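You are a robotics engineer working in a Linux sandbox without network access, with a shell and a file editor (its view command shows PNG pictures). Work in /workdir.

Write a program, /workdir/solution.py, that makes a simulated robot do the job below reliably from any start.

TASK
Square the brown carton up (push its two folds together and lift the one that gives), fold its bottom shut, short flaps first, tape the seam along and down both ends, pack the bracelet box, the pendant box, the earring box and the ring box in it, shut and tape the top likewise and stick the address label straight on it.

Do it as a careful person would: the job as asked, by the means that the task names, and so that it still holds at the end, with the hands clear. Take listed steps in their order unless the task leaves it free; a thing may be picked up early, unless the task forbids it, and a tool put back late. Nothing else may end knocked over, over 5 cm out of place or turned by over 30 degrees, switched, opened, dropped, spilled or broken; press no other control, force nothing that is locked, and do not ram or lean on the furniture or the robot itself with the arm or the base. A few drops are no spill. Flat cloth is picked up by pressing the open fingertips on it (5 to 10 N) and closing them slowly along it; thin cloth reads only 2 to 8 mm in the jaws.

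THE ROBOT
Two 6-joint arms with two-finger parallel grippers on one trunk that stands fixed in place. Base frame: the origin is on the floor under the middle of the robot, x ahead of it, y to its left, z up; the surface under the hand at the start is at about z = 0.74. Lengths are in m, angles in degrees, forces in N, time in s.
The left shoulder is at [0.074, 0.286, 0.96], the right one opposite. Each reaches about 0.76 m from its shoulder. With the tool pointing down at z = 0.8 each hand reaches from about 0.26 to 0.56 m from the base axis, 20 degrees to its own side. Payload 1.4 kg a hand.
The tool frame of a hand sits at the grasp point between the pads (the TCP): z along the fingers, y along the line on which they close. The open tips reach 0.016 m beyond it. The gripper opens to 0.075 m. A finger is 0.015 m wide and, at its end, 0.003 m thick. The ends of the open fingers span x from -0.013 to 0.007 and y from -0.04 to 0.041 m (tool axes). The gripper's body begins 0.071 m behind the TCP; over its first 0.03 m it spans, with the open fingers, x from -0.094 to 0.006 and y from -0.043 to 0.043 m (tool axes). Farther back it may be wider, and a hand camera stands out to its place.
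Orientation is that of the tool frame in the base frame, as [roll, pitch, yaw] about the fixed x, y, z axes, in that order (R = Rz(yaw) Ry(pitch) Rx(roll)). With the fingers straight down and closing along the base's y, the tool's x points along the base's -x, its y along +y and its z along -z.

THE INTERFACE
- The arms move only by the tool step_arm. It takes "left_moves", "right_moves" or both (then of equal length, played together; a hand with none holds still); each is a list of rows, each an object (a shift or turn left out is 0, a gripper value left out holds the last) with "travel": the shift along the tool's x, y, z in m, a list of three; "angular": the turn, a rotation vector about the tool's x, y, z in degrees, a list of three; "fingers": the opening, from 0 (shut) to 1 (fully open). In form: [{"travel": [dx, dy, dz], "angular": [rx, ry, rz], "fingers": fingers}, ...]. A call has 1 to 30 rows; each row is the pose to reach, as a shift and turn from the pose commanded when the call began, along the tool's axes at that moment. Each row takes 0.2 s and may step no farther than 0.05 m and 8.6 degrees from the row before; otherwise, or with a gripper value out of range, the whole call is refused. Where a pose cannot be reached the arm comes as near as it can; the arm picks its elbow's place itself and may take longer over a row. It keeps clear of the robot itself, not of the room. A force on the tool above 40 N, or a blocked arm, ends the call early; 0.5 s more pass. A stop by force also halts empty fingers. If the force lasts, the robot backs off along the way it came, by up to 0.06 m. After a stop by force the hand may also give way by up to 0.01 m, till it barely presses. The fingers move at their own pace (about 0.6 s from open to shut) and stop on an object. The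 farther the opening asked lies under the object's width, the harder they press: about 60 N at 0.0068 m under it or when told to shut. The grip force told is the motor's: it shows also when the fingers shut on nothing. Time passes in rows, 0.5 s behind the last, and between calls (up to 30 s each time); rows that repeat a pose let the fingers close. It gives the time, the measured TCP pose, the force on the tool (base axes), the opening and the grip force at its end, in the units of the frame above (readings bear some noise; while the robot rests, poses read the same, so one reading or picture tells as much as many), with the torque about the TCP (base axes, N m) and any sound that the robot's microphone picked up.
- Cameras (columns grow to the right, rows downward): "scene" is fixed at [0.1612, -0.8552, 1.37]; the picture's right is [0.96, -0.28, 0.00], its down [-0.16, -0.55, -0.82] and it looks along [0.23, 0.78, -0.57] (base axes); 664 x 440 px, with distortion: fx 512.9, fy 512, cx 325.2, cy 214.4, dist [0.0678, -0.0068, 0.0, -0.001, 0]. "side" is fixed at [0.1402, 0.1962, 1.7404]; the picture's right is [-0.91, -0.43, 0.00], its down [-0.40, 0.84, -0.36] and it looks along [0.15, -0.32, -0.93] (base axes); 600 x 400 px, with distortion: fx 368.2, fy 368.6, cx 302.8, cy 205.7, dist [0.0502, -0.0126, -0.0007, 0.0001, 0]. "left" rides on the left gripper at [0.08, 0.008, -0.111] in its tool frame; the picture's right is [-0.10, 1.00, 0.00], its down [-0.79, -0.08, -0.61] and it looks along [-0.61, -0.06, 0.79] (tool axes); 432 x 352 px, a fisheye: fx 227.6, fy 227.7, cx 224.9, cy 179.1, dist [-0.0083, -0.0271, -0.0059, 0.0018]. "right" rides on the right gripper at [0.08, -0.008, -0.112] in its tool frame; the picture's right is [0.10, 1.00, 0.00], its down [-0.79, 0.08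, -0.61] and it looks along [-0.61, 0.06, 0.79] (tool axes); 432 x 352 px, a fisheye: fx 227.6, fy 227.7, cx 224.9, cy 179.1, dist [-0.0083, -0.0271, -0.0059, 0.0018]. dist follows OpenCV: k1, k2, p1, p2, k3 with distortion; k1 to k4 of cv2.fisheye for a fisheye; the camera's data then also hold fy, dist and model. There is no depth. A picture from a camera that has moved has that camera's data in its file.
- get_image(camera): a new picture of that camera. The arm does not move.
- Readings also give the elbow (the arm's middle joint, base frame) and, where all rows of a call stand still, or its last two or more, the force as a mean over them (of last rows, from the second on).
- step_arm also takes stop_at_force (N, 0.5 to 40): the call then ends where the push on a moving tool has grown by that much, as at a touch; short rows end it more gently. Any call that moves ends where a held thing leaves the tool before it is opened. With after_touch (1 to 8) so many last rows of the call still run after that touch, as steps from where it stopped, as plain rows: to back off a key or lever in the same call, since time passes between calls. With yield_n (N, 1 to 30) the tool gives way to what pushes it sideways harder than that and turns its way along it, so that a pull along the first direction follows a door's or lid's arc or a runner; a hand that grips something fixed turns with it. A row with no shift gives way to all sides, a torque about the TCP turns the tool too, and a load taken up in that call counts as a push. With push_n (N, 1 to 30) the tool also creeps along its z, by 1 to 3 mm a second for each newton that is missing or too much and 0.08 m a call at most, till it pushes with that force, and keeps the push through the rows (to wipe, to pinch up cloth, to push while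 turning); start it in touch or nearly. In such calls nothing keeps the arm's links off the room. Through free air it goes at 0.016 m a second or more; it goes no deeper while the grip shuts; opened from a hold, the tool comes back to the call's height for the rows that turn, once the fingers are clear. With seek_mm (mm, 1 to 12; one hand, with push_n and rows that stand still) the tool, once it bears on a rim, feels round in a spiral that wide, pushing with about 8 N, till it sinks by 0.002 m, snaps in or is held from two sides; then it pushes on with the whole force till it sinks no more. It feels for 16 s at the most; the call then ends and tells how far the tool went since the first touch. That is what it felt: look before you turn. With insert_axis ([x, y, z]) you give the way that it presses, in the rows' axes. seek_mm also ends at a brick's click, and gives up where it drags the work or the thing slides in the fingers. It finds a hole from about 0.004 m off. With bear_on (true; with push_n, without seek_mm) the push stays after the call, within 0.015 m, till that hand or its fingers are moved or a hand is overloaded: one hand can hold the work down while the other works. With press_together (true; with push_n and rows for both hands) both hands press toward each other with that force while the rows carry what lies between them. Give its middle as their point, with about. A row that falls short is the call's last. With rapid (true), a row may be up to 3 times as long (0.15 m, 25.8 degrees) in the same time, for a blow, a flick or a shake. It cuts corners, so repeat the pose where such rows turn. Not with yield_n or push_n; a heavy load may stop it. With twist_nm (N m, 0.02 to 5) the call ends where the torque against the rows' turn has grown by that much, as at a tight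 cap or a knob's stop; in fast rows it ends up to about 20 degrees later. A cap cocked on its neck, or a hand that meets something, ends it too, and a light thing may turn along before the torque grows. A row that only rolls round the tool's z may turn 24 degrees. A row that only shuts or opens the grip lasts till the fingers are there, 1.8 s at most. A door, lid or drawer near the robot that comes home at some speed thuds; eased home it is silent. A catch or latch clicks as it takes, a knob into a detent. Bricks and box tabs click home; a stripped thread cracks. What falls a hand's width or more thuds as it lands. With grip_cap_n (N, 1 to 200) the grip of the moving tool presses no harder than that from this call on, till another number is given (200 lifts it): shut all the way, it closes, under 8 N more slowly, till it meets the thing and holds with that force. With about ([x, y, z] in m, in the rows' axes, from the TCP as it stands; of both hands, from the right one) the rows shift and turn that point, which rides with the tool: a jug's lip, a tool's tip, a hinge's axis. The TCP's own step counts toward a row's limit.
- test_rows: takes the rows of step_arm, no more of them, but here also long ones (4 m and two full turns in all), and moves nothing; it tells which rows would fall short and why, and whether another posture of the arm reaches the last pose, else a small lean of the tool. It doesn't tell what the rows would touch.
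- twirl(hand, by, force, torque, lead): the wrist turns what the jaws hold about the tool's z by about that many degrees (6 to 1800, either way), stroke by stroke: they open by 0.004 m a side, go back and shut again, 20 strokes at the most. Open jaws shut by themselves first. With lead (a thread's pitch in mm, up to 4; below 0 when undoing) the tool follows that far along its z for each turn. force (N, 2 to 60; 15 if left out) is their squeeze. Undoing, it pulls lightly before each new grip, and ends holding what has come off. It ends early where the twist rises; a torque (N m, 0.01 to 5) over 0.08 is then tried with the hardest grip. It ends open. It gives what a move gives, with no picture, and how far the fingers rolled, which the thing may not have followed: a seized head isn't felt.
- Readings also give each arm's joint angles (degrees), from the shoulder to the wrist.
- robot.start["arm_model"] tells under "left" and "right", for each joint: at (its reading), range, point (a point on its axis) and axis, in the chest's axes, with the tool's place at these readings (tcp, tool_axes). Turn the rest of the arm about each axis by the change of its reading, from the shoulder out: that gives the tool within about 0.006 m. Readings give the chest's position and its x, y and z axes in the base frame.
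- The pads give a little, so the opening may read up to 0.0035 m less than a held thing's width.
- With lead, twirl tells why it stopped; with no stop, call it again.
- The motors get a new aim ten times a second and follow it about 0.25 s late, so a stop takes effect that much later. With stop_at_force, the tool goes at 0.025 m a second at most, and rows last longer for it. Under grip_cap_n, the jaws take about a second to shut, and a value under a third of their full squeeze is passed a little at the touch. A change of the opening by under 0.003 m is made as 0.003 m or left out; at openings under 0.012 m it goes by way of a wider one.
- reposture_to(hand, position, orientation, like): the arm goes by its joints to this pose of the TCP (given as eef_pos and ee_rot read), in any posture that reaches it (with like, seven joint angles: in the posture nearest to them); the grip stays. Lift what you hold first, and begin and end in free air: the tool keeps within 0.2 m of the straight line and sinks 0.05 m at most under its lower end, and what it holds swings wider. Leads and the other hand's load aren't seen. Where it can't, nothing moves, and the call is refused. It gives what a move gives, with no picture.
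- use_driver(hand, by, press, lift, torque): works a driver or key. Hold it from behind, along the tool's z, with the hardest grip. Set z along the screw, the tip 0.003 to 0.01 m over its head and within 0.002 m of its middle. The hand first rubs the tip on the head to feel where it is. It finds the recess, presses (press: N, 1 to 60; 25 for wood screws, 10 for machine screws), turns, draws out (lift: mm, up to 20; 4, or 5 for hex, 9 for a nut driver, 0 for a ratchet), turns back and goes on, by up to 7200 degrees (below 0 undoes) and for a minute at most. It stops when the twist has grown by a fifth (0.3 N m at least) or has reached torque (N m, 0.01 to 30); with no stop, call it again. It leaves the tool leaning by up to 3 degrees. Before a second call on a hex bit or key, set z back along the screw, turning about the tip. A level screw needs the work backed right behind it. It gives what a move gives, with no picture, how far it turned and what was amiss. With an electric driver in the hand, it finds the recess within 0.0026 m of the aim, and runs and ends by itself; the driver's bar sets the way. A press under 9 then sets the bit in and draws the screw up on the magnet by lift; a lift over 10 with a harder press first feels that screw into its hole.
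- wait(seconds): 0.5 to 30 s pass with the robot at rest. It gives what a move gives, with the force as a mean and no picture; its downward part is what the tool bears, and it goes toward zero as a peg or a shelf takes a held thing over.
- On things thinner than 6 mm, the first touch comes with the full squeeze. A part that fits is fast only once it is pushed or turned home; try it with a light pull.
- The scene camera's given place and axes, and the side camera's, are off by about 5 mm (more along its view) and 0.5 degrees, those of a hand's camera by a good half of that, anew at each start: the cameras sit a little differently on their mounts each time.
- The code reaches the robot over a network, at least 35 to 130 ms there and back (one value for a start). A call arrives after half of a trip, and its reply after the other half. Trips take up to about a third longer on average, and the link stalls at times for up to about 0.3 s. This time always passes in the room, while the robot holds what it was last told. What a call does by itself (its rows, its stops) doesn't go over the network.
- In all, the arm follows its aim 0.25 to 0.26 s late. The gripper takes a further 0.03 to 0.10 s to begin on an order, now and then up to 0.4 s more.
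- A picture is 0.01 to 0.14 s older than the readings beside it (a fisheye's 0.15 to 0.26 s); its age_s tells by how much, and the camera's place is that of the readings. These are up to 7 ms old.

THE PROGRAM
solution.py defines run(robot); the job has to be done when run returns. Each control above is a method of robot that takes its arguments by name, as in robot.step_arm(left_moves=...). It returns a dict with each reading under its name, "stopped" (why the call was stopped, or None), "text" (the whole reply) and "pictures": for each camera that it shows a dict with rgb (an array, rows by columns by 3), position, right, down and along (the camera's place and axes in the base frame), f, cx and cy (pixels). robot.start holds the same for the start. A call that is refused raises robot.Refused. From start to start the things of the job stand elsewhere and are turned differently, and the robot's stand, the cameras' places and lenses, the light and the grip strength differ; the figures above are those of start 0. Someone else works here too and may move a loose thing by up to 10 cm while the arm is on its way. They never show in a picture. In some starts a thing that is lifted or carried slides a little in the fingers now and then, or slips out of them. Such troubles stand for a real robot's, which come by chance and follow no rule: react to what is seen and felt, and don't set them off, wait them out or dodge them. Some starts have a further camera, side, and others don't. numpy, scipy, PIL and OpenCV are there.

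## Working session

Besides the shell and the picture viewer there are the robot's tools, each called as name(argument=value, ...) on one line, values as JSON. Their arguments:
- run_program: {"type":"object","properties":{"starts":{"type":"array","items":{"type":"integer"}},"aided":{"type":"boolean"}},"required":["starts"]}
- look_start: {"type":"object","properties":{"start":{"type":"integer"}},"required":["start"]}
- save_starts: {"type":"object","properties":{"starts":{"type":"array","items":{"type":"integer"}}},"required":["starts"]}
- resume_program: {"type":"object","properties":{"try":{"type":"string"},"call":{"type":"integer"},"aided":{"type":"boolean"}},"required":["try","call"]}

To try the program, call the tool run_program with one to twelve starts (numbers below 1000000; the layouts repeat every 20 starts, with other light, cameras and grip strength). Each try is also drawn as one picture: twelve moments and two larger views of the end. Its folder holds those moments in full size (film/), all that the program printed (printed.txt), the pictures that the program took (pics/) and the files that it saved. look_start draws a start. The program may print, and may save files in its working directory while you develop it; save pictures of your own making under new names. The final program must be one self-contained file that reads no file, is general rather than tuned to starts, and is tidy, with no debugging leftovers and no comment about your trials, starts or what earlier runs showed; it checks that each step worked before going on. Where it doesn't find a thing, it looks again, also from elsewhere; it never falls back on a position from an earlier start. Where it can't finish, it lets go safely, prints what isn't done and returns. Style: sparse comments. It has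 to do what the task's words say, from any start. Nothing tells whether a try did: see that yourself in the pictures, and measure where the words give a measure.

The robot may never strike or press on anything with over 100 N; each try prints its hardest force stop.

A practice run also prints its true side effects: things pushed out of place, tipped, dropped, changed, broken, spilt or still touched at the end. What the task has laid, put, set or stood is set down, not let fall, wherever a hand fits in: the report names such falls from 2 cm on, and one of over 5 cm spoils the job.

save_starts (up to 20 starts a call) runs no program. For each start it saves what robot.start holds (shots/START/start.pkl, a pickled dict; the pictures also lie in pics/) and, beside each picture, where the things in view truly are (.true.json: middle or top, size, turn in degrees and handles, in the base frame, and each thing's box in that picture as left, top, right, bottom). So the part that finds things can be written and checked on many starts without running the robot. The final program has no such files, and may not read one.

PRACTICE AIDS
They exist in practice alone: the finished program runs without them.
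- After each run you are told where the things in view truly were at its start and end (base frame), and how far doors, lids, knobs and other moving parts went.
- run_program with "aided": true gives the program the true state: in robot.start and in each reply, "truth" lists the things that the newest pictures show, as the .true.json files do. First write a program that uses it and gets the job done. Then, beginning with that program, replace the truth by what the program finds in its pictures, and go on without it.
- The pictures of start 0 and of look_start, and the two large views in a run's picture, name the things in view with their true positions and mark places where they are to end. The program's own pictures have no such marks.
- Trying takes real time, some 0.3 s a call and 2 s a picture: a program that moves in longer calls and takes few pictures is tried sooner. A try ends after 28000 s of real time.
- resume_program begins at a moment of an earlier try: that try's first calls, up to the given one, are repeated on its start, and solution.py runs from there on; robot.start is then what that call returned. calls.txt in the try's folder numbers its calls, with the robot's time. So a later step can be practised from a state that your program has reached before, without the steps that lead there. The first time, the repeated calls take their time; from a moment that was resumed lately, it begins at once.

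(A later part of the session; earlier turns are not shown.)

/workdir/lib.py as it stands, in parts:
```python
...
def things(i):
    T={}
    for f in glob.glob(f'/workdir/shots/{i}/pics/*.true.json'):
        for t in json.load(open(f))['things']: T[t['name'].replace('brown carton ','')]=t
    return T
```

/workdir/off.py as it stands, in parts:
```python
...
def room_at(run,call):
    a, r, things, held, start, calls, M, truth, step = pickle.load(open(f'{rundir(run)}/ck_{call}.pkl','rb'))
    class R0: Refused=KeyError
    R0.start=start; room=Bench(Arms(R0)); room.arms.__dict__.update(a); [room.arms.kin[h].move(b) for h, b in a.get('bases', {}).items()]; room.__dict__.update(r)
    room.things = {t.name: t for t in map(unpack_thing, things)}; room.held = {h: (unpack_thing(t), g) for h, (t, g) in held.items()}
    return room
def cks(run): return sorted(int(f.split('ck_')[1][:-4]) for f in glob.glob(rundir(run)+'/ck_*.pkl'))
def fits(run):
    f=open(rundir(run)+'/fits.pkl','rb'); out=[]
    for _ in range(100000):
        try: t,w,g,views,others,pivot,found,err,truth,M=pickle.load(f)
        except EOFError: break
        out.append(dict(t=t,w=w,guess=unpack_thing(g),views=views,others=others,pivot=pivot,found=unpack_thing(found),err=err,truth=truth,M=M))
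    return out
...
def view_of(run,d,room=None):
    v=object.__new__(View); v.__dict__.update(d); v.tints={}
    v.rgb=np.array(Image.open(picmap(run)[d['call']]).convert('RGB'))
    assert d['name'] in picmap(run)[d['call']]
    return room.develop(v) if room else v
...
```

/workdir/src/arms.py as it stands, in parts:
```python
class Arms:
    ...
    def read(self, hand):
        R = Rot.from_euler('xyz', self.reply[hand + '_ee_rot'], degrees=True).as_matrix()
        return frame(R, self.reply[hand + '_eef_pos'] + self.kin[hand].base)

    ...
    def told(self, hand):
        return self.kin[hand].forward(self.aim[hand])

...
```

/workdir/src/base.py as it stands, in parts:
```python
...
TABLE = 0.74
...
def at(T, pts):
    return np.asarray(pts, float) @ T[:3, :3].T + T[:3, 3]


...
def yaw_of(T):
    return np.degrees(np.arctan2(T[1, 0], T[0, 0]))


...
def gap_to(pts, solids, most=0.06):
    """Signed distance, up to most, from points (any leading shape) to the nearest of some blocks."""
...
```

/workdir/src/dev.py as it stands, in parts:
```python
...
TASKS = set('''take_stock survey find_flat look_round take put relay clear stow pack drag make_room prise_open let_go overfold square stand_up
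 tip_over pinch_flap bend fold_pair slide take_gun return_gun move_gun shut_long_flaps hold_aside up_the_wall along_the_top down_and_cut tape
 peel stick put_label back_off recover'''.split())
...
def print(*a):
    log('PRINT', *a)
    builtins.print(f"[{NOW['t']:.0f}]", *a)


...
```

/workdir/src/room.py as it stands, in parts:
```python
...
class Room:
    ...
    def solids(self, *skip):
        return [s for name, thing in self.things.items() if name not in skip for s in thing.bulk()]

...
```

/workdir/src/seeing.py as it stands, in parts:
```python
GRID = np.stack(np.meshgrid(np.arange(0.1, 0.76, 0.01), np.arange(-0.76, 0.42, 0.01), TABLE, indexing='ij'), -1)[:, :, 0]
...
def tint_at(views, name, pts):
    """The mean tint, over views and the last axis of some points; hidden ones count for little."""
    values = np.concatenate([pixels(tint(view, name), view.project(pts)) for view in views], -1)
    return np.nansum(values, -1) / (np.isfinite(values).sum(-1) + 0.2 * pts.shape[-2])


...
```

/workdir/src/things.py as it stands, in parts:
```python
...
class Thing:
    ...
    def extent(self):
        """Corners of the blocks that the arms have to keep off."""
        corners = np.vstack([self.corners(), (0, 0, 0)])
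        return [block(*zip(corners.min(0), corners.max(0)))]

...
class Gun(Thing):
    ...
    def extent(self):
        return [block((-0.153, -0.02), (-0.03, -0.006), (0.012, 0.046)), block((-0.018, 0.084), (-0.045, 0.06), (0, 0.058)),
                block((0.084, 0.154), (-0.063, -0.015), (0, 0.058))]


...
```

```bash
cd /workdir; grep -E " mv " runs/078_start37/log.txt | awk '$1>=880 && $1<=900' | cut -c1-200
```

```text
881   mv 550 ? r(387,-228,153) lag(-16,-3,-29) 5.7d F[-8,-2,-2] w54.8 K(440,-185,74) yaw-42 up(0,0) sk87 b[90,90,90,90] t[-,-,1,-0]
882   mv 551 ? r(397,-220,160) lag(-18,-7,-24) 5.9d F[-9,-2,2] w54.7 K(440,-185,74) yaw-42 up(0,0) sk87 b[90,90,90,90] t[-,-,1,-0]
884   mv 552 ? r(412,-208,162) lag(-21,-16,-22) 7.5d F[-8,-3,6] w54.7 K(452,-179,74) yaw-42 up(0,0) sk87 b[90,90,90,90] t[-,-,1,-0]
885   mv 553 ? r(420,-200,161) lag(-21,-16,-21) 7.3d F[-8,-3,6] w54.8 K(462,-170,74) yaw-42 up(-0,0) sk87 b[90,90,90,90] t[-,-0,1,-0]
886   mv 554 ? r(440,-184,182) lag(-1,0,0) 0.3d F[1,0,-4] w54.8 K(465,-166,74) yaw-41 up(-0,0) sk87 b[90,90,90,90] t[-,-0,1,-0]
887   mv 555 ? r(442,-183,223) lag(1,1,1) 0.5d F[-1,0,-3] w54.8 K(465,-166,74) yaw-41 up(-0,0) sk87 b[90,90,90,90] t[-,-0,1,-0]
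889   mv 556 ? r(425,-210,195) lag(-3,-1,-4) 1.1d F[1,0,4] w54.8 K(465,-166,74) yaw-41 up(-0,0) sk87 b[90,90,90,90] t[-,-0,1,-0]
890   mv 557 ? r(428,-209,203) lag(0,-0,4) 0.9d F[6,0,1] w54.8 K(465,-166,74) yaw-41 up(-0,0) sk87 b[90,90,90,90] t[-,-0,1,-0]
891   mv 558 ? r(428,-209,196) lag(1,-0,-2) 0.3d F[-8,1,-1] w54.8 K(465,-166,74) yaw-41 up(-0,0) sk87 b[90,90,90,90] t[-,-0,1,-0]
893   mv 559 ? r(406,-213,149) lag(-22,-4,-30) 6.7d F[0,0,4] w54.8 K(465,-166,74) yaw-41 up(-0,0) sk87 b[90,90,90,90] t[-,-0,1,-0]
894   mv 560 ? r(402,-220,156) lag(-18,-3,-25) 5.7d F[7,1,0] w54.8 K(465,-166,74) yaw-41 up(-0,0) sk87 b[90,90,90,90] t[-,-0,1,-0]
895   mv 561 ? r(395,-231,155) lag(-17,-5,-26) 5.5d F[7,0,-1] w54.8 K(465,-166,74) yaw-41 up(-0,0) sk87 b[90,90,90,90] t[-,-0,1,-0]
896   mv 562 ? r(387,-241,159) lag(-15,-3,-22) 4.9d F[4,1,0] w54.8 K(465,-166,74) yaw-41 up(-0,0) sk87 b[90,90,90,90] t[-,-0,1,-0]
898   mv 563 ? r(377,-251,159) lag(-13,-1,-20) 4.4d F[8,0,0] w54.8 K(465,-166,74) yaw-41 up(-0,0) sk87 b[90,90,90,90] t[-,-0,1,-0]
899   mv 564 ? r(367,-263,158) lag(-12,1,-17) 3.8d F[6,0,0] w54.8 K(465,-166,74) yaw-41 up(-0,0) sk87 b[90,90,90,90] t[-,-0,1,-0]
900   mv 565 ? r(375,-253,155) lag(-15,-2,-24) 5.2d F[-7,0,-1] w54.8 K(465,-166,74) yaw-41 up(-0,0) sk87 b[90,90,90,90] t[-,-0,1,-0]
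```

```bash
cd /workdir; grep -E " mv " runs/078_start37/log.txt | awk '$1>=870 && $1<=881' | cut -c1-200; grep -E " mv " runs/078_start37/log.txt | awk '$1>=762 && $1<=779' | cut -c1-200
```

```text
870   mv 542 ? r(444,-182,222) lag(2,-2,0) 0.9d F[-2,0,-4] w54.8 K(476,-145,119) yaw-42 up(0,-90) sk87 b[90,90,90,90] t[-1,-0,-,-]
871   mv 543 ? r(438,-183,203) lag(-3,1,1) 0.2d F[7,2,2] w54.8 K(476,-145,119) yaw-42 up(0,-90) sk87 b[90,90,90,90] t[-1,-,-,-0]
873   mv 544 ? r(435,-185,183) lag(-7,-1,1) 1.1d F[0,2,19] w54.5 K(479,-143,119) yaw-42 up(0,-90) sk87 b[90,90,90,90] t[-3,-,-,-0]
874   mv 545 ? r(431,-187,183) lag(-2,5,-1) 0.9d F[4,4,12] w54.5 K(476,-146,119) yaw-42 up(-0,-90) sk87 b[90,90,90,90] t[-0,-,-,-0]
875   mv 546 ? r(425,-196,183) lag(-1,5,-2) 1.1d F[4,3,10] w54.5 K(469,-153,122) yaw-42 up(0,-88) sk87 b[90,90,90,90] t[4,-,-,-0]
876   mv 547 ? r(414,-207,183) lag(-1,6,-1) 1.1d F[3,3,10] w54.5 K(462,-161,127) yaw-42 up(-0,-82) sk87 b[90,90,90,90] t[4,-,-,-0]
878   mv 548 ? r(400,-221,180) lag(-3,4,-2) 0.9d F[4,1,11] w54.6 K(451,-173,132) yaw-42 up(-0,-76) sk87 b[90,90,90,90] t[4,-,-,-0]
879   mv 549 ? r(386,-235,175) lag(-5,3,-3) 1.0d F[3,2,9] w54.6 K(441,-185,135) yaw-42 up(-0,-69) sk87 b[90,90,90,90] t[4,-,-,-0]
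881   mv 550 ? r(387,-228,153) lag(-16,-3,-29) 5.7d F[-8,-2,-2] w54.8 K(440,-185,74) yaw-42 up(0,0) sk87 b[90,90,90,90] t[-,-,1,-0]
762   mv 461 ? r(406,-213,199) lag(-2,-2,-3) 0.8d F[2,-1,3] w54.8 K(442,-170,119) yaw-40 up(0,-90) sk87 b[90,90,90,90] t[1,-0,-,-]
763   mv 462 ? r(408,-210,200) lag(0,1,-2) 0.4d F[-5,-1,-2] w54.8 K(442,-170,119) yaw-40 up(0,-90) sk87 b[90,90,90,90] t[1,-,-,-0]
764   mv 463 ? r(405,-209,183) lag(-3,2,2) 1.0d F[0,-1,14] w54.5 K(446,-166,119) yaw-40 up(0,-90) sk87 b[90,90,90,90] t[-4,-,-,-0]
765   mv 464 ? r(401,-216,183) lag(0,4,0) 1.2d F[5,4,7] w54.7 K(441,-172,120) yaw-40 up(0,-89) sk87 b[90,90,90,90] t[2,-,-,-0]
766   mv 465 ? r(394,-224,184) lag(1,6,0) 1.4d F[5,3,7] w54.7 K(436,-178,124) yaw-40 up(0,-86) sk87 b[90,90,90,90] t[2,-,-,-0]
768   mv 466 ? r(384,-236,183) lag(0,5,0) 0.9d F[6,2,6] w54.8 K(428,-188,129) yaw-40 up(-0,-80) sk87 b[90,90,90,90] t[2,-,-,-0]
769   mv 467 ? r(370,-252,180) lag(-2,3,-1) 0.6d F[5,0,7] w54.8 K(418,-200,134) yaw-40 up(-0,-73) sk87 b[90,90,90,90] t[2,-,-,-0]
770   mv 468 ? r(358,-266,175) lag(-3,2,-2) 0.4d F[4,-1,7] w54.8 K(408,-212,137) yaw-40 up(0,-66) sk87 b[90,90,90,90] t[2,-,-,-0]
772   mv 469 ? r(368,-255,180) lag(-4,-1,-1) 1.0d F[-8,-1,6] w54.6 K(414,-205,134) yaw-40 up(-0,-72) sk87 b[90,90,90,90] t[4,-,-,-0]
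773   mv 470 ? r(383,-237,183) lag(-1,4,-0) 0.8d F[-8,0,7] w54.5 K(428,-189,128) yaw-40 up(0,-81) sk87 b[90,90,90,90] t[4,-,-,-0]
775   mv 471 ? r(402,-215,184) lag(2,5,1) 1.7d F[-7,-1,7] w54.6 K(443,-171,119) yaw-40 up(0,-90) sk87 b[90,90,90,90] t[2,-,-,-0]
776   mv 472 ? r(406,-210,183) lag(-2,2,2) 0.8d F[-9,-1,9] w54.6 K(447,-167,119) yaw-40 up(-0,-90) sk87 b[90,90,90,90] t[-2,-,-,-0]
777   mv 473 ? r(406,-208,184) lag(-2,3,3) 1.2d F[0,-1,8] w54.6 K(447,-167,119) yaw-40 up(-0,-90) sk87 b[90,90,90,90] t[-2,-,-,-0]
779   mv 474 ? r(409,-211,223) lag(1,0,1) 0.7d F[-1,0,-5] w54.8 K(446,-169,119) yaw-40 up(0,-90) sk87 b[90,90,90,90] t[-1,-,-,-0]
```

```bash
cd /workdir; cat /tmp/tb.py; cat off.py | head -60; sed -n 150,235p src/dev.py; ls runs | tail -50 | tr '\n' ' '
```

```text
exec(open('/workdir/off.py').read())
ims=[]
for s in (22,29,35,27,33,28):
    run=f'076_start{s}'; room=room_at(run,cks(run)[1]); F=[f for f in fits(run) if f['w']=='take_stock'][-1]
    views=[view_of(run,d,room) for d in F['views']]
    G=np.stack(np.meshgrid(np.arange(0.85,0.05,-0.004),np.arange(0.6,-0.9,-0.004),TABLE,indexing='ij'),-1)[:,:,0]
    acc=[]
    for v in views:
        px=v.project(G); im=bilinear(v.rgb.astype(np.float32),px); bad=~np.isfinite(bilinear(v.colours[...,0],px)); im[bad]=np.nan; acc.append(im)
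    im=np.nan_to_num(np.nanmedian(acc,0)).astype(np.uint8).copy()
    ins=room.inside(G); im[(np.abs(ins)<0.002)]=(255,0,0)
    for y in (-0.5,-0.6,-0.7): im[::4,int((0.6-y)/0.004)]=(0,255,255)
    cv2.putText(im,str(s),(5,15),0,0.5,(255,255,0),1); ims.append(im)
tile(ims,3,250)
import pickle, sys, time, os, glob, json
os.environ['OMP_NUM_THREADS']=os.environ['OPENBLAS_NUM_THREADS']='1'
import faulthandler; faulthandler.dump_traceback_later(560, exit=True)
for _p in open('/workdir/PARTS').read().split(): exec(compile(open(f'/workdir/src/{_p}.py').read(),f'/workdir/src/{_p}.py','exec'))
np.set_printoptions(precision=3,suppress=True,linewidth=200)
from PIL import Image
def rundir(r): return glob.glob(f'/workdir/runs/{r}*')[0]
def unpack_thing(p):
    t = object.__new__(globals()[p[0]]); t.__dict__.update(p[1]); return t
def room_at(run,call):
    a, r, things, held, start, calls, M, truth, step = pickle.load(open(f'{rundir(run)}/ck_{call}.pkl','rb'))
    class R0: Refused=KeyError
    R0.start=start; room=Bench(Arms(R0)); room.arms.__dict__.update(a); [room.arms.kin[h].move(b) for h, b in a.get('bases', {}).items()]; room.__dict__.update(r)
    room.things = {t.name: t for t in map(unpack_thing, things)}; room.held = {h: (unpack_thing(t), g) for h, (t, g) in held.items()}
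    return room
def cks(run): return sorted(int(f.split('ck_')[1][:-4]) for f in glob.glob(rundir(run)+'/ck_*.pkl'))
def fits(run):
    f=open(rundir(run)+'/fits.pkl','rb'); out=[]
    for _ in range(100000):
        try: t,w,g,views,others,pivot,found,err,truth,M=pickle.load(f)
        except EOFError: break
        out.append(dict(t=t,w=w,guess=unpack_thing(g),views=views,others=others,pivot=pivot,found=unpack_thing(found),err=err,truth=truth,M=M))
    return out
@lru_cache
def picmap(run):
    calls=[int(l.split()[0]) for l in open(rundir(run)+'/calls.txt') if l.strip().endswith('get_image')]
    files=sorted((f for f in glob.glob(rundir(run)+'/pics/*.png') if not os.path.basename(f).startswith('000_')),key=lambda f:int(os.path.basename(f).split('_')[0]))
    return dict(zip(calls[::-1],files[::-1]))
def view_of(run,d,room=None):
    v=object.__new__(View); v.__dict__.update(d); v.tints={}
    v.rgb=np.array(Image.open(picmap(run)[d['call']]).convert('RGB'))
    assert d['name'] in picmap(run)[d['call']]
    return room.develop(v) if room else v
def overlay(v,things,cols=((0,255,0),(255,0,255),(0,255,255))):
    im=v.rgb.copy()
    for t,c in zip(things,cols):
        pts,dirs,sol=Outline(t).placed(t)
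        for p in v.project(pts): cv2.circle(im,(int(round(p[0])),int(round(p[1]))),0,c,-1)
    return im
def tile(ims,cols=3,h=352,name='a'):
    ims=[cv2.resize(i,(int(i.shape[1]*h/i.shape[0]),h),interpolation=cv2.INTER_AREA) for i in ims]; rows=[np.hstack(ims[k:k+cols]) for k in range(0,len(ims),cols)]
    W=max(r.shape[1] for r in rows); Image.fromarray(np.vstack([np.pad(r,((0,0),(0,W-r.shape[1]),(0,0))) for r in rows])).save(f'/workdir/v/{name}.png')
        T = self.things[name].T
        if RESCUE: self.things[name] = self.things[name].moved(frame(turn(Z, e[1]) @ T[:3, :3], T[:3, 3] + e[0]))


def see(self, name, *hands, instead=()):
    try:
        _see(self, name, *hands, instead=instead)
    except Failed as e:
        log('BAD', where(), e)
        if not RESCUE or error_of(self.things[name]) is None: raise
    log(' see', where(), thing_text(self.things[name]))
    rescue(self, name)
    return self.things[name]


def seen_grip(self, hand):
    g = _seen_grip(self, hand); D = inv(self.held[hand][1]) @ g
    log(' grip', where(), mm(D[:3, 3]), rotvec(D[:3, :3]).round(0))
    return g


def survey(room):
    views = _survey(room)
    log('CAL', *[room.arms.offset[h].round(1) for h in HANDS], thing_text(room.things['carton']))
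    keep, NOW['truth'] = NOW['truth'], {t['name'].replace('brown carton ', ''): t for t in room.arms.robot.start.get('truth', [])}
    with suppress(Exception):
        F = carton_truth()[0]
        D = twist(room.things['carton'].T, on_table(*F[:2, 3], yaw_of(F)))
        log('CAL bias', mm(D[:3]), f'{wrap(D[5], 180):.1f}')
        if np.abs(D[:3]).max() < 0.03:
            NOW['M'] = room.things['carton'].T @ inv(on_table(*F[:2, 3], yaw_of(F) + 180 * round(D[5] / 180)))
        pickle.dump((NOW['sightings'], F, room.things['carton'].T, room.arms.robot.start['arm_model'], room.arms.given), open('sightings.pkl', 'wb'))
    NOW['truth'] = keep
    return views


def calibrate(arms, sightings, flat, _calibrate=calibrate):
    NOW['sightings'] = sightings
    return _calibrate(arms, sightings, flat)


def checkpoint(room, name):
    A = room.arms
    a = {k: v for k, v in A.__dict__.items() if k not in ('robot', 'kin')}; a['bases'] = {h: A.kin[h].base for h in HANDS}
    r = {k: v for k, v in room.__dict__.items() if k not in ('arms', 'latest', 'things', 'held')}
    pickle.dump((a, r, [pack_thing(t) for t in room.things.values()], {h: (pack_thing(t), g) for h, (t, g) in room.held.items()},
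                 A.robot.start, A.robot.calls, NOW['M'], NOW['truth'], NOW['step']), open(f'ck_{A.robot.calls}.pkl', 'wb'))
    log('==', name, 'call', A.robot.calls, f'cpu {time.process_time():.0f}', carton_text())


def restore(robot, run, call):
    a, r, things, held, start, calls, NOW['M'], NOW['truth'], step = pickle.load(open(glob.glob(f'/workdir/runs/{run}*/ck_{call}.pkl')[0], 'rb'))
    room = Bench(Arms(Counted(robot, start, calls)))
    room.arms.__dict__.update(a); [room.arms.kin[h].move(b) for h, b in a.get('bases', {}).items()]; room.__dict__.update(r)
    room.things = {t.name: t for t in map(unpack_thing, things)}
    room.held = {h: (unpack_thing(t), g) for h, (t, g) in held.items()}
    return room, step


def attempt(room, step, *arguments, **k):
    checkpoint(room, step.__name__ + ' ' + ' '.join(str(a) for a in arguments if isinstance(a, (str, int))))
    return _attempt(room, step, *arguments, **k)


def shut_long_flaps(room, _f=shut_long_flaps):
    _f(room)
    with suppress(Exception):
        room.seen_grip('right')
        t = NOW['truth']['red tape gun']
        log(' gun truly', mm(at(HANDLE @ inv(room.arms.pose('right')), at(NOW['M'], t['centre']))), t.get('tilt'))


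Arms.look, Arms.play, Bench.see, Bench.seen_grip = look, play, see, seen_grip


def steps(room, first=0, last=99):
    try:
        for NOW['step'], (name, step) in list(enumerate(STEPS))[first:last]:
            step(room)
        print('DONE', NOW['step'])
    except Failed as trouble:
        print('STOPPED in', name, '-', trouble)
    except Exception:
        print(traceback.format_exc()[-900:])
    room.arms.wait()
    checkpoint(room, 'end')
052_start17 053_start17 054_start17 055_start17 056_start17 057_start17 058_start17 059_start17 060_start17 061_start17 062_start17 063_start17 064_start17 065_start17 066_start17 067_start17 068_start17 069_start17 070_start17 071_start17 072_start0 072_start13 072_start17 072_start2 072_start6 072_start9 073_start13 073_start17 074_start0 074_start13 074_start17 074_start2 074_start3 074_start4 074_start6 074_start9 076_start20 076_start21 076_start22 076_start23 076_start26 076_start27 076_start28 076_start29 076_start30 076_start33 076_start35 076_start37 077_start37 078_start37 
```

```bash
cd /workdir; cat > /tmp/te.py <<'E'
exec(open('/workdir/off.py').read())
GRID0=GRID
G=np.stack(np.meshgrid(np.arange(0.1, 0.76, 0.01), np.arange(-0.76, 0.52, 0.01), TABLE, indexing='ij'), -1)[:, :, 0]
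out={}
for run in [f'076_start{s}' for s in (20,21,22,23,26,27,28,29,30,33,35,37)]+[f'074_start{s}' for s in (0,4,13,17)]:
    try:
        room=room_at(run,cks(run)[1]); F=[f for f in fits(run) if f['w']=='take_stock'][-1]
    except Exception as e: print(run,e); continue
    views=[view_of(run,d,room) for d in F['views']]
    t=tint_at(views,'table',G[:,:,None]); covered=gap_to(G+0.005*Z,room.solids())<0.012
    top=ndimage.binary_fill_holes(ndimage.binary_closing((t>0.45)|covered))
    prof=top[25:45].mean(0); ys=G[0,:,1]; xs=G[:,0,0]
    left=ys[76+np.argmin(np.cumsum(0.5-prof[76:]))]
    pf=top[:,(ys>left-0.7)&(ys<left-0.05)].mean(1); front=xs[np.argmin(np.cumsum(pf[:30]-0.5))+1]
    back=xs[30+np.argmin(np.cumsum(0.5-pf[30:]))]
    g=room.things['tape gun']; ge=at(g.T,np.vstack(g.extent()))
    print(run,f'left {left:.2f} front {front:.2f} back {back:.2f} feeder {room.things["feeder"].T[1,3]-left:.3f} {room.things["feeder"].T[0,3]-front:.3f} gun {g.T[1,3]-left:.3f} ymin {ge[:,1].min()-left:.3f} xmin {ge[:,0].min()-front:.3f} carton {room.things["carton"].T[1,3]-left:.3f}', ''.join(str(min(9,int(p*10))) for p in prof[96:]), ''.join(str(min(9,int(p*10))) for p in pf))
E
python3 /tmp/te.py
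```

```text
076_start20 left 0.35 front 0.19 back 0.74 feeder -0.224 0.314 gun -0.852 ymin -0.906 xmin 0.045 carton -0.523 99999999999977782000000000000000 000000000999999999999999999999999999999999999999999999976555555550
076_start21 left 0.36 front 0.29 back 0.74 feeder -0.231 0.310 gun -0.791 ymin -0.862 xmin 0.062 carton -0.454 99999999999999986300153000000010 000000000000000000199999999999999999999999999999999999999999999990
076_start22 left 0.37 front 0.16 back 0.62 feeder -0.229 0.323 gun -0.823 ymin -0.888 xmin 0.056 carton -0.449 99999999999999999910101000000000 000012999999999999999999999999999999999999999999999964444444444440
076_start23 left 0.31 front 0.19 back 0.67 feeder -0.207 0.340 gun -0.810 ymin -0.868 xmin 0.083 carton -0.465 99999999999900000000000000000000 000000111999999999999999999999999999999999999999999999999744444330
076_start26 left 0.41 front 0.29 back 0.74 feeder -0.227 0.307 gun -0.783 ymin -0.838 xmin 0.059 carton -0.430 99999999999999999999990000000000 012334000000000000099999999999999999999999999999999999999999999990
076_start27 left 0.32 front 0.19 back 0.74 feeder -0.262 0.312 gun -0.772 ymin -0.829 xmin 0.069 carton -0.455 99999999999970000000000000000000 000000000999999999999999999999999999999999999999999999999755554550
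076_start28 left 0.26 front 0.24 back 0.69 feeder -0.226 0.306 gun -0.781 ymin -0.836 xmin 0.063 carton -0.428 99999991017000000000000000000000 000000000000009999999999999999999999999999999999999999999999444430
076_start29 left 0.41 front 0.19 back 0.67 feeder -0.215 0.286 gun -0.814 ymin -0.878 xmin 0.045 carton -0.452 99999999999999999999990008100000 000002223999999999999999999999999999999999999999999999986544443330
076_start30 left 0.31 front 0.19 back 0.72 feeder -0.299 0.325 gun -0.867 ymin -0.939 xmin 0.093 carton -0.464 99999999989811000110000000000000 000001112999999999999999999999999999999999999999999999999999655440
076_start33 left 0.36 front 0.16 back 0.61 feeder -0.227 0.289 gun -0.783 ymin -0.838 xmin 0.044 carton -0.430 99999999999999996000000000000000 022211599999999999999999999999999999999999999999997543333333333330
076_start35 left 0.36 front 0.19 back 0.67 feeder -0.167 0.296 gun -0.780 ymin -0.863 xmin 0.060 carton -0.413 99999999999999999100022000000000 000000001999999999999999999999999999999999999999999999999743333330
076_start37 left 0.31 front 0.29 back 0.74 feeder -0.209 0.351 gun -0.789 ymin -0.872 xmin 0.082 carton -0.438 99999999988820013000000000001100 000000000000000000199999999999999999999999999999999999999999999990
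074_start0 left 0.31 front 0.19 back 0.66 feeder -0.180 0.312 gun -0.761 ymin -0.911 xmin 0.140 carton -0.479 99999999999920007000000000000000 000000001999999999999999999999999999999999999999999999865444444330
074_start4 left 0.31 front 0.23 back 0.69 feeder -0.294 0.299 gun -0.797 ymin -0.878 xmin 0.060 carton -0.440 99999999999940000000000000000000 000000000012369999999999999999999999999999999999999999999965444330
074_start13 left 0.37 front 0.18 back 0.74 feeder -0.229 0.283 gun -0.790 ymin -0.845 xmin 0.040 carton -0.434 99999999999999999700060000000000 022000009999999999999999999999999999999999999999999996444444445660
074_start17 left 0.36 front 0.30 back 0.74 feeder -0.254 0.348 gun -0.838 ymin -0.922 xmin 0.086 carton -0.486 99999999999999999111000001333560 044555432222000000009999999999999999999999999999999999999999999990
```

```bash
cd /workdir; for s in 20 21 22 23 26 27 28 29 30 33 35 37; do echo "--$s"; grep -E "PRINT|TIGHT" runs/076_start$s/log.txt | cut -c1-110 | uniq -f1 | head -8 | tr '\n' '|'; echo; grep -E " mv [0-9]+ drag" runs/076_start$s/log.txt | awk '{print $1,$5,$6,$8,$10,$11}' | awk 'NR>0{a[NR]=$0} END{for(i=1;i<=NR;i++) if (a[i] ~ /,(2[0-9]|1[0-9])\) lag/) print a[i]}' | head -12; done
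```

```text
--20
97 PRINT take_stock: the tape gun cannot be found|156 TIGHT square the carton 3|267 PRINT square: the carton does not come to where it can be squared|834 PRINT tape: the tape has not stuck all the way|1047 PRINT tape: the right arm cannot reach that far|1086 PRINT STOPPED in tape the bottom - the right arm cannot reach that far|
217 r(327,-244,26) lag(-0,-1,1) F[1,0,3] K(330,-242,6) yaw-82
218 r(327,-246,24) lag(-0,-3,-1) F[-7,-3,12] K(330,-242,6) yaw-82
222 r(452,-195,24) lag(-2,3,-1) F[-10,-3,7] K(452,-196,6) yaw-93
223 r(450,-194,24) lag(-3,4,-1) F[7,1,-2] K(452,-196,6) yaw-93
234 r(452,-197,26) lag(0,0,1) F[1,1,3] K(452,-196,6) yaw-93
235 r(449,-198,23) lag(-2,-1,-2) F[-1,0,12] K(452,-196,6) yaw-93
236 r(454,-199,23) lag(-1,2,-2) F[5,4,4] K(454,-197,6) yaw-95
237 r(454,-197,23) lag(-1,3,-2) F[8,1,-1] K(456,-198,6) yaw-96
249 r(456,-197,28) lag(2,0,3) F[1,0,3] K(456,-198,6) yaw-96
250 r(455,-198,24) lag(0,-1,-1) F[1,-2,12] K(456,-198,6) yaw-96
251 r(451,-200,22) lag(-2,-2,-3) F[6,-2,9] K(455,-198,6) yaw-96
252 r(457,-197,26) lag(4,0,1) F[-4,-2,-2] K(456,-198,6) yaw-96
--21
257 PRINT square: the carton does not come to where it can be squared|273 TIGHT move the earring box 1|273 TIGHT move the earring box -1|310 TIGHT move the earring box -4|405 PRINT square: the earring box does not stay where it was seen|566 TIGHT move the earring box -2|566 TIGHT move the earring box -4|697 PRINT square: the earring box does not stay where it was seen|
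101 r(447,-158,29) lag(1,-1,4) F[0,0,6] K(448,-156,6) yaw-118
102 r(447,-159,28) lag(1,-2,3) F[3,0,14] K(448,-156,6) yaw-118
104 r(458,-190,27) lag(1,3,2) F[-8,2,9] K(456,-174,6) yaw-117
150 r(456,-175,29) lag(1,-1,4) F[2,0,5] K(457,-175,6) yaw-117
152 r(456,-176,28) lag(1,-2,3) F[1,-2,13] K(457,-175,6) yaw-117
153 r(458,-191,28) lag(-3,2,3) F[-10,2,10] K(457,-176,6) yaw-117
154 r(462,-191,29) lag(0,2,4) F[-8,0,3] K(462,-179,6) yaw-118
201 r(465,-181,29) lag(1,0,5) F[1,-1,6] K(463,-179,6) yaw-118
202 r(464,-182,27) lag(0,-1,2) F[3,-1,14] K(463,-179,6) yaw-118
204 r(465,-195,27) lag(0,3,2) F[-8,3,10] K(463,-179,6) yaw-118
205 r(464,-192,29) lag(-1,5,4) F[-1,1,6] K(463,-179,6) yaw-118
252 r(462,-181,29) lag(1,-1,4) F[2,-1,6] K(463,-180,6) yaw-118
--22
57 TIGHT move the tape gun 4|176 PRINT square: the bracelet box cannot be found|308 PRINT STOPPED in square the carton up - the bracelet box cannot be found|
--23
115 PRINT square: stopped in row 5 (right hand): the held thing left the tool; the commanded pose is now the m|128 TIGHT move the bracelet box 1|141 TIGHT move the bracelet box -3|143 TIGHT move the bracelet box -6|143 PRINT square: there is no room to move the bracelet box|156 TIGHT move the bracelet box 3|156 TIGHT move the bracelet box -1|389 TIGHT fold a flap 4|
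202 r(347,-224,29) lag(-2,-1,4) F[0,-1,9] K(349,-224,6) yaw-97
204 r(347,-225,29) lag(-2,-1,4) F[-2,-2,19] K(349,-224,6) yaw-97
--26
59 TIGHT move the tape gun -7|59 PRINT move_gun: there is no room to move the tape gun|75 TIGHT move the tape gun -7|75 PRINT move_gun: there is no room to move the tape gun|83 TIGHT move the tape gun -7|83 PRINT move_gun: there is no room to move the tape gun|91 PRINT STOPPED in find the things - there is no room to move the tape gun|
--27
91 TIGHT square the carton 2|186 PRINT square: the bracelet box cannot be found|329 PRINT STOPPED in square the carton up - the bracelet box cannot be found|
--28
189 PRINT square: the left arm cannot reach that far|446 TIGHT fold a flap -4|446 PRINT bend: there is no room to fold a flap|466 TIGHT fold a flap -4|466 PRINT bend: there is no room to fold a flap|475 TIGHT fold a flap -4|475 PRINT bend: there is no room to fold a flap|484 PRINT STOPPED in fold the bottom shut - there is no room to fold a flap|
158 r(413,-244,29) lag(-1,-2,4) F[1,-1,17] K(415,-238,6) yaw-90
161 r(470,-292,29) lag(2,9,4) F[-8,4,9] K(468,-287,6) yaw-91
--29
135 TIGHT move the earring box 2|250 PRINT square: the bracelet box cannot be found|385 PRINT STOPPED in square the carton up - the bracelet box cannot be found|
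--30
83 TIGHT square the carton -5|83 PRINT square: there is no room to square the carton|93 TIGHT square the carton -5|93 PRINT square: there is no room to square the carton|103 TIGHT square the carton -5|103 PRINT square: there is no room to square the carton|112 PRINT STOPPED in square the carton up - there is no room to square the carton|
--33
59 TIGHT move the tape gun 4|220 PRINT square: the pendant box cannot be found|351 PRINT STOPPED in square the carton up - the pendant box cannot be found|
152 r(315,-142,28) lag(-3,-1,3) F[0,-1,8] K(318,-140,6) yaw-90
153 r(316,-142,28) lag(-2,-1,3) F[-8,-4,15] K(318,-140,6) yaw-90
158 r(448,-207,27) lag(2,3,2) F[-10,1,8] K(448,-206,6) yaw-101
159 r(448,-207,28) lag(1,4,3) F[3,1,5] K(448,-206,6) yaw-101
--35
170 PRINT square: the bracelet box cannot be found|300 PRINT STOPPED in square the carton up - the bracelet box cannot be found|
--37
99 TIGHT move the bracelet box 2|129 PRINT square: left hand out of reach, approached as far as the arm can|490 PRINT tape: stopped in row 2 (left hand): the arm was blocked (hand on something outside); the commanded p|780 PRINT tip_over: the carton did not go over|858 PRINT STOPPED in turn the carton over - the carton did not go over|
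```

```bash
cd /workdir; grep -E " see " runs/076_start21/log.txt | cut -c1-130 | head -14; grep -E " mv [0-9]+ drag" runs/076_start21/log.txt | cut -c1-150 | sed -n 1,14p; cat > /tmp/t.py <<'E'
exec(open('/workdir/off.py').read())
for s in (21,26,30,28):
    run=f'076_start{s}'; room=room_at(run,cks(run)[-1]); print(s,{n:(t.T[:2,3].round(3).tolist(),round(yaw_of(t.T))) for n,t in room.things.items()},{n:(T[:2,3].round(3).tolist(),round(yaw_of(T))) for n,T in room.stations.items()},room.arms.offset, room.arms.told('left')[:3,2].round(2))
E
python3 /tmp/t.py
```

```text
64  see take_gun tape Gu(499,-432) 17  s0.87 c0.90 d1.7 ERR(-4,-1) -0.8 z0.769 tilt0
80  see move_gun tape Gu(501,-534) 25  s0.84 c0.89 d1.7 ERR(-4,3) 0.1 z0.769 tilt0
84  see square cart Ly(483,-100) -118 [2] s0.97 c0.92 d2.4
84  see make_room cart Ly(483,-100) -118 [2] s0.97 c0.92 d2.4
98  see drag cart Ly(479,-95) -118 [2] s0.97 c0.87 d1.4 ERR(3,1) 0.1 K(448,-156,6) yaw-118 up(-0,-0) sk2 b[0,-0,0,0] t[0,-0,0,0]
107  see make_room cart Ly(487,-116) -118 [2] s0.96 c0.92 d2.0 ERR(1,4) 0.4 K(457,-175,6) yaw-117 up(0,0) sk2 b[0,-0,0,0] t[0,-,0,
137  see clear earr Bo(677,-4) 60  s0.96 c0.70 d1.8 ERR(-6,-1) 0.6 z0.754 tilt0
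147  see drag cart Ly(487,-112) -118 [2] s0.96 c0.86 d1.8 ERR(2,-1) 0.2 K(457,-175,6) yaw-117 up(-0,0) sk2 b[0,-0,0,0] t[0,-0,0,0]
156  see make_room cart Ly(494,-120) -118 [2] s0.96 c0.91 d2.2 ERR(2,2) 0.3 K(463,-179,6) yaw-118 up(0,0) sk2 b[0,-0,0,0] t[0,-,0,
187  see clear earr Bo(675,-4) 60  s0.97 c0.77 d1.7 ERR(-5,-1) 0.4 z0.754 tilt0
198  see drag cart Ly(496,-119) -118 [2] s0.95 c0.86 d1.7 ERR(-1,2) 0.2 K(463,-179,6) yaw-118 up(0,0) sk2 b[0,-0,0,0] t[0,-,0,0]
207  see make_room cart Ly(495,-120) -118 [2] s0.96 c0.91 d2.2 ERR(2,2) 0.3 K(463,-180,6) yaw-118 up(0,0) sk2 b[0,-0,0,0] t[0,-,0,
239  see clear earr Bo(675,-3) 60  s0.97 c0.80 d1.7 ERR(-4,-1) 0.6 z0.754 tilt0
249  see drag cart Ly(494,-118) -118 [2] s0.96 c0.86 d1.8 ERR(2,-0) 0.2 K(463,-180,6) yaw-118 up(-0,-0) sk2 b[0,-0,0,0] t[0,-0,0,0
98   mv 60 drag r(451,-162,76) lag(1,-1,1) 0.6d F[2,0,3] w75.0 K(448,-156,6) yaw-118 up(0,-0) sk2 b[0,-,0,-] t[0,-0,0,0]
100   mv 63 drag r(446,-156,42) lag(1,0,2) 0.5d F[1,-1,4] w75.0 K(448,-156,6) yaw-118 up(0,0) sk2 b[0,-0,0,0] t[0,-,0,0]
101   mv 64 drag r(447,-158,29) lag(1,-1,4) 0.3d F[0,0,6] w74.8 K(448,-156,6) yaw-118 up(-0,0) sk2 b[0,-0,0,0] t[0,-,0,0]
102   mv 65 drag r(447,-159,28) lag(1,-2,3) 0.5d F[3,0,14] w74.8 K(448,-156,6) yaw-118 up(-0,-0) sk2 b[0,-0,0,0] t[0,-,0,0]
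104   mv 66 drag r(458,-190,27) lag(1,3,2) 2.1d F[-8,2,9] w74.8 K(456,-174,6) yaw-117 up(-0,0) sk2 b[0,-0,0,0] t[0,-,0,0]
106   mv 67 drag r(459,-188,30) lag(1,5,5) 1.5d F[-6,-1,2] w74.8 K(456,-175,6) yaw-117 up(0,-0) sk2 b[0,-0,0,0] t[0,-,0,0]
107   mv 68 drag r(456,-194,72) lag(-2,-1,-3) 0.5d F[-1,-1,-4] w75.0 K(457,-175,6) yaw-117 up(0,0) sk2 b[0,-0,0,0] t[0,-,0,0]
147   mv 87 drag r(454,-180,75) lag(-1,-2,-0) 0.5d F[-2,-2,2] w75.0 K(457,-175,6) yaw-117 up(0,-0) sk2 b[0,-,0,-] t[0,-0,0,0]
149   mv 90 drag r(456,-173,41) lag(2,0,1) 0.3d F[0,0,3] w75.0 K(457,-175,6) yaw-117 up(0,0) sk2 b[0,-0,0,0] t[0,-,0,0]
150   mv 91 drag r(456,-175,29) lag(1,-1,4) 0.4d F[2,0,5] w74.8 K(457,-175,6) yaw-117 up(-0,0) sk2 b[0,-0,0,0] t[0,-,0,0]
152   mv 92 drag r(456,-176,28) lag(1,-2,3) 0.5d F[1,-2,13] w74.6 K(457,-175,6) yaw-117 up(-0,0) sk2 b[0,-0,0,0] t[0,-,0,0]
153   mv 93 drag r(458,-191,28) lag(-3,2,3) 1.2d F[-10,2,10] w74.6 K(457,-176,6) yaw-117 up(-0,-0) sk2 b[0,-0,0,0] t[0,-,0,0]
154   mv 94 drag r(462,-191,29) lag(0,2,4) 0.6d F[-8,0,3] w74.8 K(462,-179,6) yaw-118 up(0,0) sk2 b[0,-0,0,0] t[0,-,0,0]
156   mv 95 drag r(460,-195,72) lag(-2,-2,-3) 0.6d F[-2,1,-5] w75.0 K(463,-179,6) yaw-118 up(0,0) sk2 b[0,-0,0,0] t[0,-,0,0]
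21 {'carton': ([0.484, -0.128], -107), 'label': ([0.6, 0.129], 11), 'feeder': ([0.6, 0.129], 11), 'bracelet box': ([0.668, -0.218], -116), 'pendant box': ([0.361, 0.15], 41), 'earring box': ([0.676, -0.003], 61), 'ring box': ([0.443, 0.301], 41), 'tape gun': ([0.501, -0.534], 25)} {'tape gun': ([0.498, -0.531], 26), 'home': ([0.499, -0.432], 17), 'folding': ([0.39, -0.15], -90), 'packing': ([0.41, -0.15], -65), 'taping': ([0.43, -0.17], -40)} {'left': array([-0.359,  0.551, -0.387,  0.822, -1.372,  0.458]), 'right': array([-0.201, -0.354,  0.296,  1.437, -1.127, -0.075])} [ 0.2  -0.41 -0.89]
26 {'carton': ([0.464, -0.02], -90), 'tape gun': ([0.501, -0.373], 5), 'label': ([0.597, 0.183], 0), 'feeder': ([0.597, 0.183], 0), 'bracelet box': ([0.649, -0.184], 73), 'pendant box': ([0.449, 0.221], 91), 'earring box': ([0.629, 0.049], 52), 'ring box': ([0.332, 0.19], -75)} {} {'left': array([-0.07 ,  0.866, -0.162,  1.292,  0.107,  1.153]), 'right': array([-0.022, -0.363,  0.349, -4.697,  0.431, -2.116])} [ 0.18 -0.41 -0.89]
30 {'carton': ([0.34, -0.158], -94), 'label': ([0.515, 0.011], -4), 'feeder': ([0.515, 0.011], -4), 'bracelet box': ([0.543, -0.26], -62), 'pendant box': ([0.287, 0.092], -35), 'earring box': ([0.395, 0.118], 50), 'ring box': ([0.238, -0.017], 19), 'tape gun': ([0.368, -0.556], 17)} {'tape gun': ([0.368, -0.557], 17), 'home': ([0.433, -0.561], 17), 'folding': ([0.37, -0.16], -90), 'packing': ([0.4, -0.15], -65), 'taping': ([0.4, -0.17], -40)} {'left': array([ 0.039,  0.819,  0.184,  2.377,  2.664, -1.144]), 'right': array([ 0.214, -0.608, -0.087, -5.95 , -0.614,  2.656])} [ 0.2  -0.41 -0.89]
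28 {'carton': ([0.39, -0.151], -87), 'label': ([0.546, 0.034], 0), 'feeder': ([0.546, 0.034], 0), 'earring box': ([0.335, 0.189], -10), 'ring box': ([0.381, 0.099], 13), 'tape gun': ([0.46, -0.623], 16), 'bracelet box': ([0.313, 0.026], -179), 'pendant box': ([0.46, 0.17], -149)} {'tape gun': ([0.455, -0.621], 15), 'home': ([0.456, -0.526], 6), 'folding': ([0.39, -0.15], -90), 'packing': ([0.4, -0.15], -65), 'taping': ([0.4, -0.17], -40)} {'left': array([-0.14 ,  0.148,  0.339,  4.694, -0.941, -1.519]), 'right': array([ 0.202, -0.36 ,  0.096, -0.056, -0.05 , -2.502])} [ 0.19 -0.41 -0.89]
```

```bash
cd /workdir; for r in 076_start20 076_start37 074_start13 074_start4; do echo "-- $r"; awk '/ mv [0-9]+ along_the_top/{a[n++%3]=$0} / mv [0-9]+ down_and_cut/{if(!s){s=1; for(i=0;i<3;i++) if(i==2) print a[(n+i)%3]} c++; if(c<=10) print; } /TEXT/{if(s&&c<11) print "      ",$4,$5,$6,$7}' runs/$r/log.txt | sed 's/ w2.*K/ K/; s/down_and_cut//; s/ up(.*//' | cut -c1-110; done
```

```text
-- 076_start20
782   mv 523 along_the_top r(233,-14,312) lag(-1,0,2) 1.7d F[-3,0,1] K(404,-177,119) yaw-41
783   mv 524  r(236,-16,307) lag(0,0,1) 1.4d F[-4,2,0] K(404,-177,119) yaw-40
784   mv 525  r(237,-18,305) lag(4,-3,2) 2.5d F[-2,2,0] K(406,-181,119) yaw-39
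785   mv 526  r(238,-20,296) lag(5,-5,4) 3.3d F[-3,2,1] K(406,-181,119) yaw-39
787   mv 527  r(238,-19,286) lag(4,-5,4) 3.4d F[-4,2,1] K(406,-181,119) yaw-39
788   mv 528  r(237,-19,275) lag(3,-5,3) 3.3d F[-5,3,1] K(406,-181,119) yaw-39
789   mv 529  r(238,-18,267) lag(3,-5,3) 2.9d F[-6,2,0] K(406,-181,119) yaw-39
790   mv 530  r(238,-18,261) lag(3,-5,5) 2.7d F[-6,3,0] K(406,-181,119) yaw-39
       heard: snap  
793   mv 531  r(256,-35,279) lag(4,-6,6) 3.0d F[-4,4,-10] K(407,-182,119) yaw-39
794   mv 532  r(265,-47,282) lag(-3,-2,-0) 1.1d F[-1,0,-11] K(407,-182,119) yaw-39
796   mv 533  r(255,-36,283) lag(-2,-2,-4) 1.3d F[1,-6,-8] K(407,-182,119) yaw-39
-- 076_start37
704   mv 428 along_the_top r(272,-3,310) lag(-2,-1,-2) 1.9d F[-2,0,1] K(440,-167,119) yaw-42
705   mv 429  r(276,-6,308) lag(0,-1,-1) 1.5d F[-4,3,0] K(440,-167,119) yaw-42
       heard: rip  
707   mv 430  r(278,-7,307) lag(4,-4,2) 1.8d F[-2,3,1] K(441,-169,119) yaw-40
708   mv 431  r(278,-9,299) lag(5,-5,4) 2.5d F[-3,1,1] K(441,-169,119) yaw-40
       heard: rip  
709   mv 432  r(278,-9,287) lag(4,-5,3) 2.5d F[-2,2,3] K(441,-169,119) yaw-40
711   mv 433  r(278,-9,278) lag(5,-5,3) 2.5d F[-3,2,1] K(441,-169,119) yaw-40
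       heard: rip  
712   mv 434  r(278,-9,269) lag(4,-5,3) 2.5d F[-3,3,1] K(441,-169,119) yaw-40
714   mv 435  r(278,-9,260) lag(4,-5,2) 2.6d F[-4,2,0] K(441,-169,119) yaw-40
       heard: snap  
716   mv 436  r(295,-24,282) lag(4,-5,8) 2.6d F[-5,6,-11] K(442,-170,119) yaw-40
717   mv 437  r(305,-39,285) lag(-2,-3,1) 1.0d F[-1,1,-11] K(442,-170,119) yaw-40
719   mv 438  r(295,-27,283) lag(-1,-2,-3) 1.2d F[-2,-8,-8] K(442,-170,119) yaw-40
-- 074_start13
607   mv 415 along_the_top r(227,-17,310) lag(0,-0,1) 1.0d F[-2,0,-1] K(397,-174,119) yaw-40
608   mv 416  r(229,-16,308) lag(1,1,3) 0.7d F[-3,1,1] K(397,-174,119) yaw-40
609   mv 417  r(228,-18,307) lag(4,-1,5) 1.4d F[-3,2,0] K(398,-176,119) yaw-38
611   mv 418  r(228,-20,299) lag(5,-3,7) 2.1d F[-2,3,1] K(399,-177,119) yaw-38
612   mv 419  r(228,-21,287) lag(5,-3,6) 2.1d F[-3,2,0] K(399,-177,119) yaw-38
613   mv 420  r(228,-20,277) lag(4,-2,5) 2.2d F[-4,2,1] K(399,-177,119) yaw-38
615   mv 421  r(228,-21,269) lag(4,-3,5) 2.3d F[-4,1,0] K(399,-177,119) yaw-38
616   mv 422  r(227,-20,259) lag(3,-3,3) 2.3d F[-4,3,0] K(399,-177,119) yaw-38
       heard: snap  
618   mv 423  r(247,-35,282) lag(4,-4,9) 3.1d F[-6,5,-9] K(403,-179,119) yaw-37
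620   mv 424  r(258,-49,284) lag(-1,-3,2) 1.1d F[-1,1,-10] K(403,-180,119) yaw-37
621   mv 425  r(248,-37,280) lag(-2,-2,-5) 2.0d F[1,-6,-8] K(403,-180,119) yaw-37
-- 074_start4
675   mv 420 along_the_top r(232,-9,309) lag(-0,-2,-2) 1.9d F[0,0,0] K(404,-167,119) yaw-41
676   mv 421  r(238,-15,304) lag(5,-7,-3) 5.4d F[-2,1,0] K(404,-167,119) yaw-41
677   mv 422  r(242,-14,305) lag(9,-9,3) 5.3d F[-2,2,2] K(404,-168,119) yaw-41
679   mv 423  r(248,-25,302) lag(14,-21,13) 11.4d F[0,-1,6] K(404,-168,119) yaw-41
       heard: rip  
681   mv 424  r(258,-26,289) lag(20,-27,20) 15.8d F[-3,1,8] K(404,-168,119) yaw-41
       heard: rip  
682   mv 425  r(264,-25,284) lag(22,-30,28) 17.7d F[-4,1,9] K(404,-168,119) yaw-41
684   mv 426  r(268,-22,280) lag(23,-31,32) 19.1d F[-3,1,11] K(404,-168,119) yaw-41
685   mv 427  r(269,-22,277) lag(24,-31,37) 19.8d F[0,1,13] K(404,-168,119) yaw-41
       heard: rip  
687   mv 428  r(292,-42,302) lag(29,-35,46) 19.2d F[-3,0,2] K(404,-168,119) yaw-41
689   mv 429  r(313,-59,323) lag(32,-35,55) 18.9d F[-1,0,1] K(404,-168,119) yaw-41
691   mv 430  r(326,-76,338) lag(33,-32,63) 18.8d F[-1,2,6] K(404,-168,119) yaw-41
```

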